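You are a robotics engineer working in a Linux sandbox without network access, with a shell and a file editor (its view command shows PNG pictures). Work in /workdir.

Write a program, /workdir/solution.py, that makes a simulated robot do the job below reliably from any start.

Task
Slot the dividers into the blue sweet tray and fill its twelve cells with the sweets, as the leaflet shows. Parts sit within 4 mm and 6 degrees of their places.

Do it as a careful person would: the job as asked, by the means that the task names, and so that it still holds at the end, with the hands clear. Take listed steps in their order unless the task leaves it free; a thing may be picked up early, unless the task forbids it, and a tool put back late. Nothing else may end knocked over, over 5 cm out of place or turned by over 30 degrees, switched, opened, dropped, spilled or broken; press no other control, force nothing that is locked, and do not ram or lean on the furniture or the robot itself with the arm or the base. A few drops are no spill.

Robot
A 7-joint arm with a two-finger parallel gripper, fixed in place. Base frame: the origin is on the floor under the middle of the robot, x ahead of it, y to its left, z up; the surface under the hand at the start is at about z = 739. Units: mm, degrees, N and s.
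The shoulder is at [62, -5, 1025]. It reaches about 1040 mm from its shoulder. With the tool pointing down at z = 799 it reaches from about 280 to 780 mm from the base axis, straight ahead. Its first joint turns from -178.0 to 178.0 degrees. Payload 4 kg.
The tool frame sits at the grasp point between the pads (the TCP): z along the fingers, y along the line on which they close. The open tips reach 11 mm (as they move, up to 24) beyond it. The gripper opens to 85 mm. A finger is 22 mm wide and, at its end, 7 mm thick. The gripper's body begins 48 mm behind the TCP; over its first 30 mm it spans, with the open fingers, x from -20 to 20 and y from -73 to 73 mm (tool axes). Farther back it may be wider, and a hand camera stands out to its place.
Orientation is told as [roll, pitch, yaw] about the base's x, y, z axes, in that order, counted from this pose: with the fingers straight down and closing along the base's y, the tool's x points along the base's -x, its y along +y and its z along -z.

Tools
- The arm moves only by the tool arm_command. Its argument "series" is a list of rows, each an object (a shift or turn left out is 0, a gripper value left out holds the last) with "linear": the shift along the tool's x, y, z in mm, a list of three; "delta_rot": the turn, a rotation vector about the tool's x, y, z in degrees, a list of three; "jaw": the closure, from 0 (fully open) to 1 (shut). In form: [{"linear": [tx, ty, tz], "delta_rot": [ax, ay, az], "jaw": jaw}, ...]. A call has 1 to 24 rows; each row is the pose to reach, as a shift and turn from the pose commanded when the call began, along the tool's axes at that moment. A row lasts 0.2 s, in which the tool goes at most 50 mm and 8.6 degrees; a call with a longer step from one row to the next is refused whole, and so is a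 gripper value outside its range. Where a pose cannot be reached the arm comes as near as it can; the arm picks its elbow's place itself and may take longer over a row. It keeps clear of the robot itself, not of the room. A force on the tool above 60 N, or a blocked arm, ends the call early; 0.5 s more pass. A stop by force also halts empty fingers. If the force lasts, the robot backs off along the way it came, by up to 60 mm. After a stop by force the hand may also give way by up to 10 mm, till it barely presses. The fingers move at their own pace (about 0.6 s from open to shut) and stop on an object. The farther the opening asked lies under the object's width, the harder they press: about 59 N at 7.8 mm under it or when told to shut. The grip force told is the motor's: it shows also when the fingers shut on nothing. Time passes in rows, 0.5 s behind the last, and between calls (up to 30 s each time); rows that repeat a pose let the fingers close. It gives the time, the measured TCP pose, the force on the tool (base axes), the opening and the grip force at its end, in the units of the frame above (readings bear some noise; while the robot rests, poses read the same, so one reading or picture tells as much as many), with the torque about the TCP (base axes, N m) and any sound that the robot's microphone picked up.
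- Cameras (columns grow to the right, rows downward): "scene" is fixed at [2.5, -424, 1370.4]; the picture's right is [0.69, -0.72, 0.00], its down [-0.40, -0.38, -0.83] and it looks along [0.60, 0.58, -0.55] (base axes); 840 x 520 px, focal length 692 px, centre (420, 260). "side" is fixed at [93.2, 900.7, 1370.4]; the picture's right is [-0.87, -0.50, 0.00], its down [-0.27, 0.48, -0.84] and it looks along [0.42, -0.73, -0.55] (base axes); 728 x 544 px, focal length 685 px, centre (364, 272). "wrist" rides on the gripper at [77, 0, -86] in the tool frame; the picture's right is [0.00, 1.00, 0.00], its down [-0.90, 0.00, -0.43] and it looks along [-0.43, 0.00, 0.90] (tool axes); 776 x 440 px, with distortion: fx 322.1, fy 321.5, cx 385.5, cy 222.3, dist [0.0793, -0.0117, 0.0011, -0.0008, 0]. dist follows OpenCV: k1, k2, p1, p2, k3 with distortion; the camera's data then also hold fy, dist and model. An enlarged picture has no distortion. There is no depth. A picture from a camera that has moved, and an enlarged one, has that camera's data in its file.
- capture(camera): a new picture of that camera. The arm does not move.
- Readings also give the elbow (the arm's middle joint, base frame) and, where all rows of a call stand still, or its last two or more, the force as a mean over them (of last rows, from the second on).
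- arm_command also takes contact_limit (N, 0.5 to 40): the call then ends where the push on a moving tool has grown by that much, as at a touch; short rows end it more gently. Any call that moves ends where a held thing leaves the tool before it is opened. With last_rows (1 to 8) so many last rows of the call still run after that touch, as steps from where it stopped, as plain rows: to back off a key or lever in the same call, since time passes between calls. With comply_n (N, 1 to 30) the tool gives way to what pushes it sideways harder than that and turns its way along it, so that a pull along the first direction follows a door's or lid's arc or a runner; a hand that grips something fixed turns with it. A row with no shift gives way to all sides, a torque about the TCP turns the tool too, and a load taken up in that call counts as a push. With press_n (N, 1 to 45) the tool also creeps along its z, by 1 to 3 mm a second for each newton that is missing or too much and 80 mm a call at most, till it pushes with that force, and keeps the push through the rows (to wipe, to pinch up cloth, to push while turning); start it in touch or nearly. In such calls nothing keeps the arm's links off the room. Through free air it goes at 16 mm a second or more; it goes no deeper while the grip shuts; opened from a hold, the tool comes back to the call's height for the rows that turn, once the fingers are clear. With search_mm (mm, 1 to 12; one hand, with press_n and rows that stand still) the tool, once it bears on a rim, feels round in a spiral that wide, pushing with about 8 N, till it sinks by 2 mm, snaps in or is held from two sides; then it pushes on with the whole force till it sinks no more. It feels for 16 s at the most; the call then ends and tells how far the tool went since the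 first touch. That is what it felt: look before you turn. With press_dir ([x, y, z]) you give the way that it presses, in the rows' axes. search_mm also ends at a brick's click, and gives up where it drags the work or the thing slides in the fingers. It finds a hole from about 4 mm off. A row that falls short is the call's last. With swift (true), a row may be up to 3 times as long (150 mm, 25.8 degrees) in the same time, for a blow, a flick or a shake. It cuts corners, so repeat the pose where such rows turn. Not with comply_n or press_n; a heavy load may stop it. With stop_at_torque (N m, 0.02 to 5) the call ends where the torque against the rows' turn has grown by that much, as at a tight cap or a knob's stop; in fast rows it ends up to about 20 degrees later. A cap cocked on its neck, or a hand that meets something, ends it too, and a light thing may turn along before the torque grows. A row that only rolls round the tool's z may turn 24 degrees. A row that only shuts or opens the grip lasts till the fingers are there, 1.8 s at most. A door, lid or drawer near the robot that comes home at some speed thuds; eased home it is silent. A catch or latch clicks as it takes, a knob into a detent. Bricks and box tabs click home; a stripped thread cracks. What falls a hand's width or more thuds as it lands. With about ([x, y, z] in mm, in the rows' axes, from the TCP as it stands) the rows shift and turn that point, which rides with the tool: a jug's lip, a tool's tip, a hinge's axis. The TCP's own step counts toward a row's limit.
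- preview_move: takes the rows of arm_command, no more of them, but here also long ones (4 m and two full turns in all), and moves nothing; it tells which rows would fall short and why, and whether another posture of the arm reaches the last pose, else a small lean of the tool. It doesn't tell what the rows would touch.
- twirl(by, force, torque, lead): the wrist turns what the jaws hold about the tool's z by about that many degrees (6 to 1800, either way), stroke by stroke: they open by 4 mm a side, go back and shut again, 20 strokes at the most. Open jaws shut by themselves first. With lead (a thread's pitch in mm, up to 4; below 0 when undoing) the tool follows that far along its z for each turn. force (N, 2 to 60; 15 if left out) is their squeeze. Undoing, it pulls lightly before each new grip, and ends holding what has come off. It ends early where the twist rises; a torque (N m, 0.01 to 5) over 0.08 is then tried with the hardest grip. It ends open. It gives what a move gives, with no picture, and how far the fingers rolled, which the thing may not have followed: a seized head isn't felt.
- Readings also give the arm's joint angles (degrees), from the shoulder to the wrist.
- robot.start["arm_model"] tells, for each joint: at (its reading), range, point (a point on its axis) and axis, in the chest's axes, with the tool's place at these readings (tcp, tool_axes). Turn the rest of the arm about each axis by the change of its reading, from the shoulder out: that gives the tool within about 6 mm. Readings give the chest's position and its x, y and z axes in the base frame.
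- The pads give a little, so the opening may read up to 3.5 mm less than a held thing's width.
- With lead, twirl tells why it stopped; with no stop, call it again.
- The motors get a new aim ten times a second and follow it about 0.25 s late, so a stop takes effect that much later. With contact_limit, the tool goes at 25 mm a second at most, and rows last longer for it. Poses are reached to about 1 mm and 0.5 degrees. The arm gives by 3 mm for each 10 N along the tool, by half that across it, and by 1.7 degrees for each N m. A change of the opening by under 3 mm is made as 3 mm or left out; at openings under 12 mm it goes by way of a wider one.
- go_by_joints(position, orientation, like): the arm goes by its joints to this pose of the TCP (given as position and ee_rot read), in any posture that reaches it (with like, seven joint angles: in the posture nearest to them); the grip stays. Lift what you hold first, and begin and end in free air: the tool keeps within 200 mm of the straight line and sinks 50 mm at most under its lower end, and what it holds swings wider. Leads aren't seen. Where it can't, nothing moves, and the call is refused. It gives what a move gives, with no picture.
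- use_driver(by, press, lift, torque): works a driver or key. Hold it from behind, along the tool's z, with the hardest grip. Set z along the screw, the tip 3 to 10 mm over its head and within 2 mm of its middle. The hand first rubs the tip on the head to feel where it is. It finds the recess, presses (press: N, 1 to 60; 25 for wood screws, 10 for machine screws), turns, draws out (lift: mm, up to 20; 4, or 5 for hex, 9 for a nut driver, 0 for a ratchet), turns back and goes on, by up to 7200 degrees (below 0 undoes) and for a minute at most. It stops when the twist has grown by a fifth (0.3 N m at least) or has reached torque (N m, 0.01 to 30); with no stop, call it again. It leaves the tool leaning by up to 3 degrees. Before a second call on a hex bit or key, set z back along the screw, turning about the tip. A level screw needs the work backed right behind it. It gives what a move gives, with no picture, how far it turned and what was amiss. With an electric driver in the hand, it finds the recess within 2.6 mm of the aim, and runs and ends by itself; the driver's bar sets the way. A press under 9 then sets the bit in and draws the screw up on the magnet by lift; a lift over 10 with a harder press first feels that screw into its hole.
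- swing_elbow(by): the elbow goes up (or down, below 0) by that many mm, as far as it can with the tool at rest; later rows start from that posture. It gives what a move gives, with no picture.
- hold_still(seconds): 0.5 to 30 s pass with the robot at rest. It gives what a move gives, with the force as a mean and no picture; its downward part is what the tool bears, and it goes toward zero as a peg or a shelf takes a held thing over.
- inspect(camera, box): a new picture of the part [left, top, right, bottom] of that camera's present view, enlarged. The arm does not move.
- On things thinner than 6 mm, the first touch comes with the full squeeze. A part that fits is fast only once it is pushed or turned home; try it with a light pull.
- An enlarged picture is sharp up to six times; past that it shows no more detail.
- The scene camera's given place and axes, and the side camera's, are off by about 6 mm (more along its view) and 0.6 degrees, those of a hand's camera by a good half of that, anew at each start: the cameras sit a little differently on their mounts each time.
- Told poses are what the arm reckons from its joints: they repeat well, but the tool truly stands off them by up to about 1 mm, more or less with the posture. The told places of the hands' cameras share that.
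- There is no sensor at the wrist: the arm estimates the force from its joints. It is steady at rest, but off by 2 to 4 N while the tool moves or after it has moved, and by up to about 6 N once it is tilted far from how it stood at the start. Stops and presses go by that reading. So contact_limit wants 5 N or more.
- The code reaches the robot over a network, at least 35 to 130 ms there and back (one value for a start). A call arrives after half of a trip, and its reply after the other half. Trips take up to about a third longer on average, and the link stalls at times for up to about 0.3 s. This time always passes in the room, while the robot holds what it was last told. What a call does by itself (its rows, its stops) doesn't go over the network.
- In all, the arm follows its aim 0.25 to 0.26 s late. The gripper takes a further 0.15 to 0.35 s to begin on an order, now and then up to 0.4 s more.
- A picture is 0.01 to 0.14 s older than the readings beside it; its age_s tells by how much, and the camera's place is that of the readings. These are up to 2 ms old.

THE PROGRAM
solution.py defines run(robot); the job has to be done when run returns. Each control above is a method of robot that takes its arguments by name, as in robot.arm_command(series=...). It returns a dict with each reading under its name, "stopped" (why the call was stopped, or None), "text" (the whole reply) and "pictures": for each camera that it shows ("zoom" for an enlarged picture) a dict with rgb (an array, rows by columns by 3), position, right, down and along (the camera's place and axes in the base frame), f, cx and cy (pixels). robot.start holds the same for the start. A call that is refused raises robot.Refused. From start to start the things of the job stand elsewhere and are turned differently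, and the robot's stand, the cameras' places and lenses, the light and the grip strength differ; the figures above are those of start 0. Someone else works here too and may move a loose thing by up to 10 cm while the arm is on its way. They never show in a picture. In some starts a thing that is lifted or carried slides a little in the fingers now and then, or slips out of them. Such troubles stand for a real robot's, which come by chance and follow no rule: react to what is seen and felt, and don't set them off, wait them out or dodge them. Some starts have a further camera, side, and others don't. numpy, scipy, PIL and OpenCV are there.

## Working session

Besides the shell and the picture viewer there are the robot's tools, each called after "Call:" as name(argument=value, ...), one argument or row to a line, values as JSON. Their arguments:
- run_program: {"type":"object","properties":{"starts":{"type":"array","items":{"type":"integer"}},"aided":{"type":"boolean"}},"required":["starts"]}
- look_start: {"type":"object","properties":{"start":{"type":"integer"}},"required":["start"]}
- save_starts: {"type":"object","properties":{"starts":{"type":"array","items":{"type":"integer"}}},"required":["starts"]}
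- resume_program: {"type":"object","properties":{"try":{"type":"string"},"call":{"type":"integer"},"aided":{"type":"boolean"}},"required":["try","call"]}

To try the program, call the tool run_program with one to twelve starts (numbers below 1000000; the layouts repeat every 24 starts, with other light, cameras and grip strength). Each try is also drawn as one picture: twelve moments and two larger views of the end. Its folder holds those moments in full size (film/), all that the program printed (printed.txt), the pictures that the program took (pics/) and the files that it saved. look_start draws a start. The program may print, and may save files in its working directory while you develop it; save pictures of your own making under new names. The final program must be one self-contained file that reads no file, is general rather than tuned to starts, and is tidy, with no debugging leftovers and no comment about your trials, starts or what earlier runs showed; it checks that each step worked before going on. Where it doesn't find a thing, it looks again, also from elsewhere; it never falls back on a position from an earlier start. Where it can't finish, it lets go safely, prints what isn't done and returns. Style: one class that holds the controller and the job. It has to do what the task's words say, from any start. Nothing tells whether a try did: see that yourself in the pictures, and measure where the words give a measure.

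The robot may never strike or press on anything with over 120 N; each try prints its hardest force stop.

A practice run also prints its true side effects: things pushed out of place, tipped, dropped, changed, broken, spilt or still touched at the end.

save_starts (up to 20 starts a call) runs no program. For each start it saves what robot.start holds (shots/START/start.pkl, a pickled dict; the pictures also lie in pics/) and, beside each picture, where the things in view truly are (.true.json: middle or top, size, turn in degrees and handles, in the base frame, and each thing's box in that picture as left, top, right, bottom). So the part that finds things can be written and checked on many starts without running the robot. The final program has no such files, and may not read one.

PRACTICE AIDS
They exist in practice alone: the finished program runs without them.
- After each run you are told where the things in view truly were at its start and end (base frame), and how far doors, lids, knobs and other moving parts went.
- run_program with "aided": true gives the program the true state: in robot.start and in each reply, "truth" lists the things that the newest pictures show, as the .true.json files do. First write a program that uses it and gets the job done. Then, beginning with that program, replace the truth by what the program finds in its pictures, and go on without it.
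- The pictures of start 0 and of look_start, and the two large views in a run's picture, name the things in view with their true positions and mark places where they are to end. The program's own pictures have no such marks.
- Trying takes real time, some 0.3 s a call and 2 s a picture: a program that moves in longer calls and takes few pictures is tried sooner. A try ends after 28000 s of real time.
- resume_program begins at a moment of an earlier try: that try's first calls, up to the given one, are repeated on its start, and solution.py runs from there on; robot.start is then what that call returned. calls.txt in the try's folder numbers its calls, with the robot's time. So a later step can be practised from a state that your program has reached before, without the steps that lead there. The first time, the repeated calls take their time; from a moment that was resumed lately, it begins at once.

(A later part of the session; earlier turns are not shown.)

```bash
cd /workdir; cp dev/main.py solution.py; cp dev/main.py dev/main_v8.py; wc dev/main.py; sed -n 1,620p dev/main.py
```

```text
 1847 12427 99497 dev/main.py
"""Slots the dividers into the blue sweet tray and fills its cells as the leaflet shows.

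Everything is measured with the wrist camera, which is first calibrated on the tray's rim.
Where there is more than one way to hold a thing, each way gets a cost and the cheapest is taken.

Lengths are in mm and angles in degrees. A hand pose is [x, y, z, heading, lean, roll]: the
heading is the side on which the wrist camera stands, the lean swings the fingertips toward
that side, and the roll tilts the line along which the jaws close. A sweet's foot is the middle
of its underside.
"""
from contextlib import suppress
from functools import cache
from itertools import product

import cv2
import numpy as np
from scipy import ndimage
from scipy.optimize import least_squares
from scipy.spatial import ConvexHull, cKDTree
from scipy.spatial.transform import Rotation

UP = np.array([0.0, 0.0, 1.0])

# The robot.
SHOULDER = np.array([60.0, 0.0, 1025.0])
UPPER_ARM, FOREARM, WRIST_TO_TCP = 420.8, 314.4, 309.5
NEAREST, FARTHEST = 262.0, 722.0  # The wrist's distance from the shoulder.
LEAST_BEND, MOST_BEND = 13.0, 106.0  # The angle between forearm and tool.
CAMERA = np.array([77.0, 0.0, -86.0])
WIDE_OPEN = 85.0
THIN_TIP = 6.0  # Only this much of a finger is thin enough to pass between a sweet and a divider.
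ROUGH_TABLE = 739.0  # Serves only to aim the first look at the tray, which measures the true height.

# The tray and its dividers.
TRAY_HALF = np.array([125.0, 94.5])
TRAY_HEIGHT, TRAY_FLOOR, RIM_RADIUS, CELL = 30.0, 3.5, 1.3, 61.0
LONG, SHORT, PLATE_HEIGHT = 242.0, 181.0, 28.0
GRID_TOP = TRAY_FLOOR + PLATE_HEIGHT
CROSSWISE = -10.0  # How far beyond the tray's middle a divider is put across it to be taken anew.
# Points in a divider's notches: along it and down from its middle.
NOTCHES = {LONG: list(product((-CELL, 0, CELL), (-5, -11))), SHORT: list(product((-CELL / 2, CELL / 2), (5, 11)))}

# The rack, with its dividers from near to far. They stand in two combs.
RACK, RACK_PITCH, RACK_TOP = (SHORT, SHORT, SHORT, LONG, LONG), 29.0, 33.0
RACK_HALF, RACK_FLOOR, COMB_WIDTH, COMB_TOP = (61.0, 70.0), 5.0, 17.0, 15.0

# The leaflet: places in cell pitches to the right of and beyond the tray's middle, in order.
DIVIDERS = [(LONG, (0, 0.5)), (LONG, (0, -0.5)), (SHORT, (-1, 0)), (SHORT, (0, 0)), (SHORT, (1, 0))]
FILLING = {
    "tart": [(-1.5, 1), (1.5, 1), (-1.5, -1), (1.5, -1)],
    "square": [(-0.5, 1), (-1.5, 0), (1.5, 0), (0.5, -1)],
    "drop": [(0.5, 1), (-0.5, -1)],
    "ball": [(-0.5, 0), (0.5, 0)],
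}

# The sweets. The rim is the top of the widest part; a profile lists the radius and height of rings.
WIDTH = {"tart": 44.0, "square": 35.0, "drop": 41.0, "ball": 39.6}
HEIGHT = {"tart": 21.5, "square": 27.0, "drop": 27.0, "ball": 29.5}
RIM = {"tart": 18.5, "square": 28.0, "drop": 14.3, "ball": 14.0}
PROFILES = {"tart": [(19.3, 0), (22, 19), (20.5, 21.5)], "square": [(24.3, 0), (24.3, 27)],
            "drop": [(17, 0), (20.6, 14.3), (14, 22), (6, 27)], "ball": [(16, 0), (19.8, 14), (13, 23), (5, 29.5)]}
SQUARE_HALF = 17.1

# How far below its rim the pads take a sweet, and the openings that hold it gently and let it go in a cell.
OVERLAP = {"tart": 8.0, "square": 8.0, "drop": 4.0, "ball": 4.0}
HOLD = {"tart": 40.2, "square": 32.8, "drop": 38.8, "ball": 37.4}
LET_GO = {"tart": 46.0, "square": 39.0, "drop": 44.0, "ball": 43.0}
LEANS = range(-10, 56, 5)  # The leans at which a sweet may be held.
CARRY = 42.0  # The height of a carried sweet's foot over the table.

# The cost of setting a sweet down to take it anew, and of a pose that leaves the fingers no room.
RELAY_COST, NO_ROOM = 50.0, 100.0

# Colours are weights on the logarithms of red, green and blue.
BRIGHT, PALE, RED, PINK, VIOLET = (1 / 3, 1 / 3, 1 / 3), (-1, 0, 1), (1, -1, 0), (0.5, -1, 0.5), (0, -1, 1)
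GREEN, YELLOW = (-0.5, 1, -0.5), (0.5, 0.5, -0.3)
# A sweet's clearest outline from above: its colour, radius and height. The drop's is a thin line.
OUTLINES = {"tart": (PALE, 15.5, 18.0), "square": (PINK, SQUARE_HALF, 26.0),
            "drop": (YELLOW, 21.0, 14.3), "ball": (GREEN, 20.3, 14.0)}
# How bright, pale and pink a sweet's case and its topping are, at least and at most.
SHADES = {"tart": [[(4.5, -1.3, -0.35), (5.6, -0.4, 0.0)], [(5.0, -0.4, -0.15), (5.7, 0.1, 0.05)]],
          "square": [[(4.8, -0.45, -0.1), (5.7, 0.1, 0.06)], [(4.8, -0.7, 0.08), (5.7, 0.05, 0.5)]],
          "drop": [[(4.2, -1.9, -0.8), (5.4, -0.7, -0.15)], [(4.0, -1.2, -0.08), (5.1, -0.3, 0.25)]],
          "ball": [[(3.5, -0.45, -1.0), (5.0, 0.7, -0.25)], [(4.8, -0.55, -0.16), (5.7, 0.0, 0.05)]]}
# A sweet's marks: a colour, two radii to compare it on, and the contrasts that score 0 and 1.
MARKS = {
    "tart": [(PALE, 12, 17, 0.05, 0.4), (RED, 19.5, 12, 0, 0.15), (PALE, 11, None, -0.6, -0.25),
             (BRIGHT, 12, 18.5, 0, 0.15), (BRIGHT, 2, 13, -0.2, -0.05)],
    "square": [(VIOLET, 14, 27, 0, 0.12), (VIOLET, 11, None, -0.28, -0.06), (PINK, 13, None, -0.02, 0.04),
               (RED, 13, None, 0, 0.12), (BRIGHT, 4, 21, -0.2, 0.02), (BRIGHT, 13, None, 4.3, 4.8),
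               (BRIGHT, 14, 3, -0.25, -0.1)],
    "drop": [(PINK, 11, 19.5, 0, 0.22), (BRIGHT, None, 14.5, -5.1, -4.7), (RED, 15, 20, -0.06, 0.1),
             (PINK, 5, 18, 0, 0.18), (BRIGHT, 5, 17.5, -0.25, 0.1), (RED, 9, None, 0.05, 0.25)],
    "ball": [(BRIGHT, 11, 18, 0.3, 0.7), (RED, 11, 17, -0.11, 0.08), (BRIGHT, 3, 18, 0.3, 0.7),
             (BRIGHT, 9, None, 4.2, 4.7)],
}


# ---------------------------------------------------------------- geometry

def unit(angle):
    """The level direction at an angle from the base's x."""
    angle = np.radians(angle)
    return np.stack([np.cos(angle), np.sin(angle), np.zeros_like(angle)], -1)


def bearing(vector):
    return float(np.degrees(np.arctan2(vector[1], vector[0])))


def wrap(angle, period=360.0):
    return (angle + period / 2) % period - period / 2


def apart(a, b):
    """The level distance of points from a point."""
    return np.linalg.norm((np.asarray(a)[..., :2] - b[:2]), axis=-1)


def visits(places, point):
    """How many of the places lie near a point."""
    return sum(apart(place, point) < 20 for place in places)


def tool_axes(heading, lean, roll=0.0):
    return Rotation.from_euler("ZXY", [heading, roll, -lean], degrees=True).as_matrix() * [1, -1, -1]


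def pose_of(position, axes):
    """The hand pose for a position and tool axes, with the heading nearest to outward."""
    heading, roll, lean = Rotation.from_matrix(axes * [1, -1, -1]).as_euler("ZXY", degrees=True)
    out = bearing(position - SHOULDER)
    return np.r_[position, out + wrap(heading - out), -lean, roll]


def pose_at(point, heading, lean, spot, roll=0.0):
    """The hand pose that puts a spot, given in tool axes, at a point."""
    return np.r_[point - tool_axes(heading, lean, roll) @ spot, heading, lean, roll]


def pose_along(point, direction, spot, tilt=0.0):
    """The pose with a spot at a point, the tool's x in a direction and the fingers tilted about that."""
    y = unit(bearing(direction) - 90)
    tilting = Rotation.from_euler("x", tilt, degrees=True).as_matrix()
    axes = np.column_stack([direction, y, np.cross(direction, y)]) @ tilting
    return pose_of(point - axes @ spot, axes)


def shifted(pose, shift):
    return pose + np.r_[shift, 0, 0, 0]


def wrist_of(pose):
    """Where the wrist stands, seen from the shoulder."""
    return pose[:3] - WRIST_TO_TCP * tool_axes(*pose[3:])[:, 2] - SHOULDER


def wrist_bend(pose):
    """How much steeper the tool points than the forearm, with the elbow up."""
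    wrist, tool = wrist_of(pose), tool_axes(*pose[3:])[:, 2]
    stretch, outward = np.linalg.norm(wrist), tool @ unit(bearing(wrist))
    forearm = np.arccos(np.clip((FOREARM ** 2 + stretch ** 2 - UPPER_ARM ** 2) / (2 * FOREARM * stretch), -1, 1))
    bend = np.arctan2(-tool[2], outward) - forearm + np.arcsin(wrist[2] / stretch)
    return np.degrees(min(bend, np.arccos(np.cos(bend) * min(np.hypot(tool[2], outward), 1))))


def beyond_reach(pose):
    """About how many mm a pose lies outside what the arm can do."""
    stretch, bend = np.linalg.norm(wrist_of(pose)), wrist_bend(pose)
    return max(stretch - FARTHEST, NEAREST - stretch, 3 * (LEAST_BEND - bend), 12 * (bend - MOST_BEND), 0.0)


def strain(pose):
    """The cost of working at a pose, and just above it, close to the limits of the arm."""
    twist = abs(wrap(pose[3] - bearing(wrist_of(pose))))
    return (6 * max(beyond_reach(pose), beyond_reach(shifted(pose, 35 * UP))) + 0.4 * max(25 - wrist_bend(pose), 0)
            + 0.06 * twist + 3 * max(twist - 115, 0))


def into_reach(pose, margin=8.0):
    """The pose, shifted level and with less lean where the arm could not take it otherwise."""
    for lean in np.linspace(pose[4], 0, 25):
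        pose = np.r_[pose[:4], lean, pose[5]]
        wrist = wrist_of(pose)
        out = np.hypot(*wrist[:2])
        limits = np.sqrt(np.maximum(np.square([NEAREST + margin, FARTHEST - margin]) - wrist[2] ** 2, 0))
        reached = shifted(pose, unit(bearing(wrist)) * (np.clip(out, *limits) - out))
        if wrist_bend(reached) > LEAST_BEND + min(margin, 10) / 3:
            break
    return reached


def tip_reach(opening):
    """How far the fingertips reach beyond the TCP."""
    return np.sqrt(57.15 ** 2 - (opening / 2 - 4.9) ** 2) - 32.7


def edge_in_hand(lean):
    """Where the middle of a held divider's top edge lies in tool axes."""
    return np.array([7 * np.sin(np.radians(lean)), 0, 14 - 7 * np.cos(np.radians(lean))])


def foot_in_hand(kind, lean):
    """Where a sweet's foot lies in tool axes when the lowest part of the pads holds its rim."""
    axes, tip = tool_axes(0, lean), tip_reach(HOLD[kind])
    pad = np.array([(x, 0, tip - z) for x in range(-11, 12) for z in range(16)]) @ axes.T
    level = pad[:, 2].min() + OVERLAP[kind] + 0.06 * abs(lean)
    below = pad[pad[:, 2] < level, 0]
    return np.array([(below.min() + below.max()) / 2, 0, level - RIM[kind]]) @ axes


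def righting(kind, up):
    """The cost, lean and roll of setting down a held sweet, whose up is given in tool axes, most nearly upright."""
    rolls = () if kind == "square" else (-45, 45)
    ways = np.array([*product(range(-40, 56, 5), [0]), *product((-15, 0, 15), rolls)])
    levels = Rotation.from_euler("XY", ways[:, ::-1] * [1, -1], degrees=True).as_matrix()[:, 2] * [1, -1, -1]
    costs = np.degrees(np.arccos(np.clip(levels @ up, -1, 1))) + 0.15 * np.linalg.norm(ways, axis=1)
    return costs.min(), *ways[costs.argmin()]


def span(sweet, pose):
    """A sweet's width between the jaws."""
    return WIDTH[sweet["kind"]] * (np.abs(unit(pose[3] - sweet["turn"])).sum() if sweet["kind"] == "square" else 1)


def clearance(pose, opening, points, load=None):
    """Least distance from the hand, and a sweet whose foot is at load, to any of the points."""
    w, tip = opening / 2, tip_reach(opening)
    boxes = np.array([[-11, w, tip - 38, 11, w + 7, tip], [-8, w, tip - 38, 8, w + 14, tip - THIN_TIP],
                      [-14, w, -45, 14, w + 15, tip - 37], [-10, w, -45, 10, w + 33, tip - 42],
                      [-20, 0, -80, 20, w / 2 + 53, -42], [-58, 0, -130, 40, 45, -78],
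                      [40, 0, -115, 100, 30, -78], [-45, 0, -165, 75, 45, -125], [-60, 0, -380, 60, 60, -165]])
    axes = tool_axes(*pose[3:])
    points = points[apart(points, pose) < 300]
    local = (points - pose[:3]) @ axes
    local[:, 1] = np.abs(local[:, 1])
    gaps = np.maximum(boxes[:, :3] - local[:, None], local[:, None] - boxes[:, 3:])
    least = np.sqrt((np.maximum(gaps, 0) ** 2).sum(-1).min(initial=1e4)) or gaps.max(-1).min()
    if load is not None:
        foot = pose[:3] + axes @ load
        least = min(least, np.maximum(apart(points, foot) - 25, foot[2] - points[:, 2]).min(initial=100))
    return least


def crowding(room):
    """The cost of leaving the hand only so much room."""
    return 2 * max(12 - room, 0) + 30 * max(4 - room, 0)


def pinching(room):
    """The cost of so little room where there is no choice but to reach in."""
    return 4 * max(6 - room, 0) + NO_ROOM * (room < 1.5) + 40 * max(-room, 0)


def cheapest(options, surcharge):
    """The (cost, choice) that is cheapest once a surcharge, which is slow to reckon, is added."""
    best = np.inf, None
    for cost, choice in sorted(options, key=lambda option: option[0]):
        if cost < best[0]:
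            best = min(best, (cost + surcharge(choice), choice), key=lambda option: option[0])
    return best


def steps(route, stride):
    """Poses along a route, about a stride apart and all within reach."""
    def divided(route, stride, turn):
        for a, b in zip(route, route[1:]):
            count = int(max(np.linalg.norm((b - a)[:3]) / stride, np.linalg.norm((b - a)[3:]) / turn)) + 1
            yield from np.linspace(a, b, count + 1)[1:]

    inner = [into_reach(pose, -10) for pose in divided(route, stride, 6)][:-1]
    return list(divided([route[0], *inner, route[-1]], 45, 8))


def grid(centre, heading, half, step):
    """Level grid of points; its rows follow each other along the heading."""
    right, ahead = (np.arange(-size, size + step / 2, step) for size in half)
    return centre + right[None, :, None] * unit(heading - 90.0) + ahead[:, None, None] * unit(heading)


def row(centre, direction, length):
    """Points along a level line."""
    return grid(centre, direction, (0, length / 2), 2.0)[:, 0]


def frame(centre, heading, half):
    """Points round a level rectangle."""
    points = grid(centre, heading, half, 1.0)
    return np.vstack([points[0], points[-1], points[:, 0], points[:, -1]])[::4]


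# ---------------------------------------------------------------- pictures

def project(view, points):
    """The pixels at which points appear."""
    local = (points - view["eye"]) @ view["axes"]
    depth = np.maximum(local[..., 2], 1e-3)
    x, y = local[..., 0] / depth, local[..., 1] / depth
    k1, k2, p1, p2, k3 = view["dist"]
    r2 = np.minimum(x * x + y * y, 2.5)
    radial = 1 + r2 * (k1 + r2 * (k2 + r2 * k3)) + 2 * np.clip(p1 * y + p2 * x, -0.05, 0.05)
    return np.stack([x * radial + p2 * r2, y * radial + p1 * r2], -1) * view["focal"] + view["centre"]


def sample(view, points):
    """The colours seen at points; NaN where they are out of view or behind the hand."""
    pixels = np.clip(project(view, points), -9, 9999).astype(np.float32)
    rows = pixels.reshape(-1, pixels.shape[-2], 2)
    return cv2.remap(view["rgb"], rows, None, cv2.INTER_LINEAR, borderValue=(np.nan,) * 3).reshape(points.shape)


def make_view(picture, mount=np.zeros(6)):
    """A picture with its camera, corrected by the shift and turn of the camera on its mount."""
    axes = Rotation.from_matrix(np.column_stack([picture[name] for name in ("right", "down", "along")]))
    return {"rgb": picture["rgb"].astype(np.float32),
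            "eye": picture["position"] + axes.apply(mount[:3]),
< truncated lines 319-341 >
...iews, table, heading):
    """Points on all that stands on the table, matched between views from one height."""
    eye, step = views[0]["eye"], 1.3
    lift = eye[2] - table
    points = grid(eye - lift * UP + 40 * unit(heading), heading, (330, 330), step)

    def detail(view):
        image = np.log(sample(view, points) + 25)
        return np.nan_to_num(cv2.GaussianBlur(image, (3, 3), 0.7) - cv2.GaussianBlur(image, (9, 9), 2.5))

    def power(a, b):
        return cv2.blur(cv2.transform(a * b, np.ones((1, 3))), (9, 9))

    first, others = detail(views[0]), [detail(view) for view in views[1:]]
    own = power(first, first)
    best, share = np.zeros_like(own), np.zeros_like(own)
    for parallax in np.arange(-0.75, 2.0, 0.02):
        match = 1.0
        for view, image in zip(views[1:], others):
            base = (view["eye"] - eye) * parallax / step
            shift = np.float32([[1, 0, base @ unit(heading - 90.0)], [0, 1, base @ unit(heading)]])
            moved = cv2.warpAffine(image, shift, own.shape[::-1])
            match = np.minimum(match, 2 * power(first, moved) / (own + power(moved, moved) + 1e-4))
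        share[match > best] = parallax / (1 + parallax)
        best = np.maximum(best, match)
    good = (best > 0.75) & (np.linalg.norm(first, axis=-1) > 0.08) & (share * lift > -15)
    return points[good] + (eye - points[good]) * share[good][:, None]


def grounded(cloud):
    """The points, with heights counted from the table, that are linked to it by others and so do not float."""
    kept = cloud[cloud[:, 2] < 75]
    for _ in range(4):
        kept = cloud[cKDTree(kept).query(cloud)[0] < 55]
    return kept


# ---------------------------------------------------------------- finding the tray

def blueness(rgb):
    return (rgb[..., 2] - rgb[..., 0]) / (rgb[..., 2] + rgb[..., 0] + 20)


def spot_tray(view, table):
    """Rough [x, y, table, heading] of the blue rectangle that has the tray's size, or None."""
    points = grid(np.array([SHOULDER[0] + 400, SHOULDER[1], table + TRAY_HEIGHT]), 0.0, (1000, 700), 2.0)
    blue = np.nan_to_num(blueness(sample(view, points)), nan=-1)
    least, tray = 60, None
    for level in (0.05, 0.12, 0.2, 0.3):
        mask = cv2.morphologyEx((blue > level).astype(np.uint8), cv2.MORPH_CLOSE, np.ones((5, 5)))
        for outline in cv2.findContours(mask, cv2.RETR_EXTERNAL, cv2.CHAIN_APPROX_SIMPLE)[0]:
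            corners = points[outline[:, 0, 1], outline[:, 0, 0], :2].astype(np.float32)
            centre, size, angle = cv2.minAreaRect(corners)
            if min(size) < 150:
                continue
            fill = cv2.contourArea(cv2.convexHull(corners)) / np.prod(size)
            misfit = np.abs(np.sort(size)[::-1] - 2 * TRAY_HALF - 10).max() + 200 * (1 - fill)
            if misfit < least:
                out = bearing(centre - SHOULDER[:2])
                least, tray = misfit, np.r_[centre, table, out + wrap(angle + 90 * (size[0] > size[1]) - out, 180)]
    return tray


def rim_rays(view, tray, reach):
    """Rays from the camera over the tray's outer rim, and the side that each grazes."""
    offsets = np.arange(-reach - 3, reach + 3.01, 0.25)
    rays, sides = [], []
    for side in range(4):
        normal, along = unit(tray[3] + 90.0 * side), unit(tray[3] + 90.0 * side + 90)
        half, length = TRAY_HALF[1 - side % 2], TRAY_HALF[side % 2]
        if (view["eye"] - tray[:3]) @ normal > half - 3:
            continue
        rim = tray[:3] + TRAY_HEIGHT * UP + half * normal + np.arange(9 - length, length - 8, 2.0)[:, None] * along
        rgb = sample(view, rim[:, None] + offsets[:, None] * normal)
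        fall = -ndimage.gaussian_filter1d(rgb[..., 2] - rgb[..., 0], 2.0, axis=1, order=1, truncate=3)
        inner, outer = np.roll(blueness(rgb), 7, 1), np.roll(blueness(rgb), -10, 1)
        score = np.where((inner > 0.02) & (outer < 0.12) & (inner - outer > 0.12), np.nan_to_num(fall), 0)
        rows, peak = np.arange(len(rim)), 12 + score[:, 12:-12].argmax(1)
        a, b, c = fall[rows, peak - 1], fall[rows, peak], fall[rows, peak + 1]
        good = (score[rows, peak] > 0.8) & (b >= a) & (b > c)
        shift = offsets[peak[good]] + 0.125 * (a - c)[good] / (a - 2 * b + c)[good]
        rays.append(rim[good] + shift[:, None] * normal - view["eye"])
        sides.append(np.full(good.sum(), side))
    return np.concatenate(rays), np.concatenate(sides)


def rim_misfit(eye, rays, sides, tray):
    """How far rays pass from the rounded outer edges of the rim."""
    normals = unit(tray[3] + 90.0 * sides)
    out, down = (rays * normals).sum(1), -rays[:, 2]
    aside = normals @ (tray[:3] - eye) + TRAY_HALF[1 - sides % 2] - RIM_RADIUS
    below = eye[2] - (tray[2] + TRAY_HEIGHT - RIM_RADIUS)
    return (below * out - aside * down) / np.hypot(out, down) - RIM_RADIUS


def fit_tray(view, guess, reach, free_height=False):
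    """The tray fitted to its rim near a guess, with the rays and sides that agree, or None."""
    tray, weight = guess, np.array([0.05, 0.05, 0.01 if free_height else 100, 0.05])
    for band in (reach, 3):
        rays, sides = rim_rays(view, tray, band)
        tray = least_squares(lambda x: np.r_[rim_misfit(view["eye"], rays, sides, x), (x - guess) * weight],
                             tray, loss="soft_l1", f_scale=0.5).x
    keep = np.abs(rim_misfit(view["eye"], rays, sides, tray)) < 1.2
    if keep.sum() < max(24, len(keep) / 2) or np.bincount(sides[keep] % 2, minlength=2).min() < 8:
        return None
    return tray, rays[keep], sides[keep]


def solve_mount(views, fits):
    """The tray's place and the wrist camera's mounting error that best explain several views."""
    def misfit(x):
        turn = Rotation.from_rotvec(x[7:10], degrees=True).as_matrix()
        parts = [x[4:7] / 3.0, x[7:10] / 0.35, x[10:] / 0.3]
        for view, (_, rays, sides), slack in zip(views, fits, x[10:].reshape(-1, 3)):
            axes = view["axes"]
            parts.append(2 * rim_misfit(view["eye"] + axes @ x[4:7] + slack, rays @ axes @ (axes @ turn).T, sides, x))
        return np.concatenate(parts)

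    x = least_squares(misfit, np.r_[fits[0][0], np.zeros(6 + 3 * len(views))]).x
    return x[:4], x[4:10]


# ---------------------------------------------------------------- finding the dividers

def spot_rack(view, centre, heading, slots):
    """Rough [x, y, top, heading] of the rack, from the bright edges of the dividers in it, or None."""
    best, rack = 0.55, None
    for turn in heading + np.arange(-24, 24.1, 0.8):
        points = grid(centre, turn, (290, 180), 1.0)
        light = np.log(sample(view, points)[..., :2].mean(-1) + 25)
        ahead = (points[:, :1] - view["eye"]) @ unit(turn) > 0
        behind = np.where(ahead, np.roll(light, -3, 0), np.roll(light, 3, 0))
        edge = np.clip(np.nan_to_num(light - behind) / 0.15, -1, 1)
        score = 0
        for slot in slots:
            n = int(RACK[slot])
            line = 2 * ndimage.uniform_filter1d(edge, n, 1) - ndimage.uniform_filter1d(edge, n + 50, 1) * (n + 50) / n
            score = score + np.roll(line, int(RACK_PITCH * (2 - slot)), 0)[62:-62, 150:-150] / len(slots)
        if score.max() > best:
            best, rack = score.max(), np.r_[points[62:-62, 150:-150].reshape(-1, 3)[score.argmax()], turn]
    return rack


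def fit_edge(view, centre, direction, length):
    """Middle and direction of a divider's top edge across its line, and the share of it seen."""
    spots = np.arange(6 - length / 2, length / 2 - 5)
    for reach in (3.5, 1.2):
        along, across = unit(direction), unit(direction + 90.0)
        offsets = np.arange(-reach, reach + 0.01, 0.1)
        points = centre + spots[:, None, None] * along + offsets[:, None] * across
        falls = []
        for side in open_sides(view, centre, across):
            for gap in (0.3, 0.6, 0.9):
                inner, outer = (sample(view, points + side * shift * across) for shift in (1.2 - gap, 1.2 + gap))
                falls.append(np.log((inner[..., :2].mean(-1) + 25) / (outer[..., :2].mean(-1) + 25)))
        fall = ndimage.uniform_filter1d(np.nan_to_num(np.mean(falls, 0)), 7, 0)
        seen = fall.max(1) > 0.04
        if seen.mean() < 0.3:
            return centre, direction, 0.0
        found = offsets[fall.argmax(1)][seen]
        line = least_squares(lambda x: x[0] + np.radians(x[1]) * spots[seen] - found, [np.median(found), 0],
                             loss="soft_l1", f_scale=0.15)
        centre, direction = centre + line.x[0] * across, direction + line.x[1]
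    return centre, direction, (np.abs(line.fun) < 0.5).sum() / len(spots)


def open_sides(view, centre, across):
    """The sides of a divider on which its top edge stands against the background."""
    aside = (view["eye"] - centre) @ across
    return (-1, 1) if abs(aside) < 6 else (-np.sign(aside),)


def fit_divider(view, centre, direction, length):
    """Middle and direction of the top edge of a divider with both ends in view, or None."""
    centre, direction, share = fit_edge(view, centre, direction, length)
    along, across = unit(direction), unit(direction + 90.0)
    shifts, ends = np.arange(-13, 13.01, 0.2), []
    for end in (-1, 1):
        line = centre + (end * length / 2 + shifts)[:, None, None] * along
        points = line + np.linspace(-0.7, 0.7, 5)[:, None] * across
        top, *beside = (np.log(sample(view, points + 2.8 * side * across) + 25).mean(1)
                        for side in (0, *open_sides(view, centre, across)))
        contrast = top - np.mean(beside, 0)
        inside = np.nan_to_num(contrast[end * shifts < -8]).mean(0)
        strength = contrast @ inside / (np.linalg.norm(inside) + 1e-6)
        ends.append(np.nan_to_num(-end * ndimage.gaussian_filter1d(strength, 6.0, order=1)[25:-25]))
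    peak = (ends[0] + ends[1]).argmax()
    if share < 0.6 or min(ends[0][peak], ends[1][peak]) < 0.003:
        return None
    return centre + shifts[25 + peak] * along, direction


def difference(a, b):
    """How clearly two colours differ, from 0 to 1."""
    gap = np.linalg.norm(np.log((a + 25) / (b + 25)), axis=-1)
    return np.nan_to_num(gap / (gap + 0.15), nan=0.2)


def edge_strength(view, points, across):
    """How clearly the colours differ on the two sides of a line of points."""
    across = across / np.linalg.norm(across, axis=-1, keepdims=True)
    return difference(sample(view, points + across), sample(view, points - across)).mean(-1)


def spot_edges(views, centre, length):
    """The two ends of each of the clearest straight edges of about this length round a point."""
    lines, n = [], int(length / 5)
    for turn in np.arange(0, 180, 0.6):
        points = grid(centre, turn, (300, 250), 1.0)[:, ::5]
        rgb = sample(views[0], points)
        edge = difference(np.roll(rgb, 1, 0), np.roll(rgb, -1, 0))
        line = 2 * ndimage.uniform_filter1d(edge, n, 1) - ndimage.uniform_filter1d(edge, n + 10, 1) * (n + 10) / n
        peaks = (line == ndimage.maximum_filter(line, (5, n))) & (line > 0.25)
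        to_ends = np.outer([-0.5, 0.5], length * unit(turn - 90))
        lines += [(score, point + to_ends) for score, point in zip(line[peaks], points[peaks])]
    lines = np.array([ends for _, ends in sorted(lines, key=lambda line: -line[0])])
    levels = np.array(list(product(np.arange(-21, 31, 1.5), repeat=2)))[..., None]
    for _ in range(40):
        if not len(lines):
            return
        rays = views[0]["eye"] - lines[0]
        ends = lines[0] + levels * rays / rays[:, 2:]
        points = np.linspace(ends[:, 0], ends[:, 1], 24, axis=1)
        yield ends[sum(edge_strength(view, points, np.cross(ends[:, :1] - ends[:, 1:], points - view["eye"]))
                       for view in views[1:]).argmax()]
        aside = (lines - lines[0, 0]) @ np.cross(UP, lines[0, 1] - lines[0, 0]) / length
        lines = lines[(np.abs(aside).max(1) > 12) | (np.abs(aside.mean(1)) > 3)]


def plate_axes(plates):
    """Length, height and thickness directions of loose dividers given as [x, y, z, heading, pitch, roll]."""
    return np.moveaxis(Rotation.from_euler("ZYX", plates[..., 3:], degrees=True).as_matrix(), -1, 0)


def plate_outline(plate, length):
    """Points along the edges and the middle of a loose divider."""
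    spots = np.array(list(product(np.linspace(-length / 2, length / 2, 40), (-PLATE_HEIGHT / 2, 0, PLATE_HEIGHT / 2))))
    return plate[:3] + spots @ plate_axes(plate)[:2]


def plate_scores(views, plates, length):
    """How well outline, plain face and notches of each of these loose dividers show in the views."""
    centre, (along, down, normal) = plates[:, None, :3], plate_axes(plates)[:, :, None]
    spine = np.linspace(4 - length / 2, length / 2 - 4, 22)[:, None] * along
    corners = centre + np.array([[14], [14], [-14], [-14]]) * down + np.array([[1.2], [-1.2], [1.2], [-1.2]]) * normal
    notches = centre + np.array(NOTCHES[length]) @ np.concatenate([along, down], 1)
    total = 0
    for view in views:
        across = np.cross(along, centre - view["eye"])
        aside = ((corners - centre) * across).sum(-1, keepdims=True)
        left, right = (np.take_along_axis(corners, (side * aside).argmax(1)[:, None], 1) for side in (-1, 1))
        end = left + np.linspace(0.1, 0.9, 5)[:, None] * (right - left)
        face = sample(view, np.concatenate([end[:, 1:2] + spine, end[:, 3:4] + spine], 1))
        total += sum(edge_strength(view, corner + spine, across) for corner in (left, right))
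        total += 0.4 * sum(edge_strength(view, end + side * length / 2 * along, along) for side in (-1, 1))
        flanks = [difference(sample(view, notches), sample(view, notches + side * along)) for side in (-6, 6)]
        total += 0.5 * np.minimum(*flanks).mean(1)
        total -= difference(face, np.roll(face, 27, 1)).mean(1) + (blueness(face) > 0.12).mean(1)
    return total / len(views)


def fit_plate(views, plate, length):
    """The score and the pose of the loose divider that fits best near a guess, or farther along its length."""
    spread = np.random.default_rng(0).normal(size=(16, 150, 6)) * [2.0, 2.0, 2.0, 0.8, 1.0, 8.0]
    for count, offsets in enumerate(spread):
        plates = plate + 0.87 ** count * offsets
        plate = plates[plate_scores(views, plates, length).argsort()[-8:]].mean(0)
        if count % 6 == 3:
            along = plate_axes(plate)[0]
            plates = plate + [[*shift * along, 0, 0, flip] for shift, flip in product(range(-70, 71, 2), (0, 180))]
            scores = plate_scores(views, plates, length)
            plate = plates[scores.argmax()]
    return scores.max(), plate


def unaccounted(plates, tops):
    """Which of these loose dividers share no edge with the standing ones, whose top edges are given as points."""
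    along, down, _ = plate_axes(plates)
    edges = np.array([[plates[:, :3] + side * down + shift * along for shift in (-50, 50)] for side in (-14, 14)])
    return cKDTree(tops).query(edges)[0].max(1).min(0) > 4.5
```

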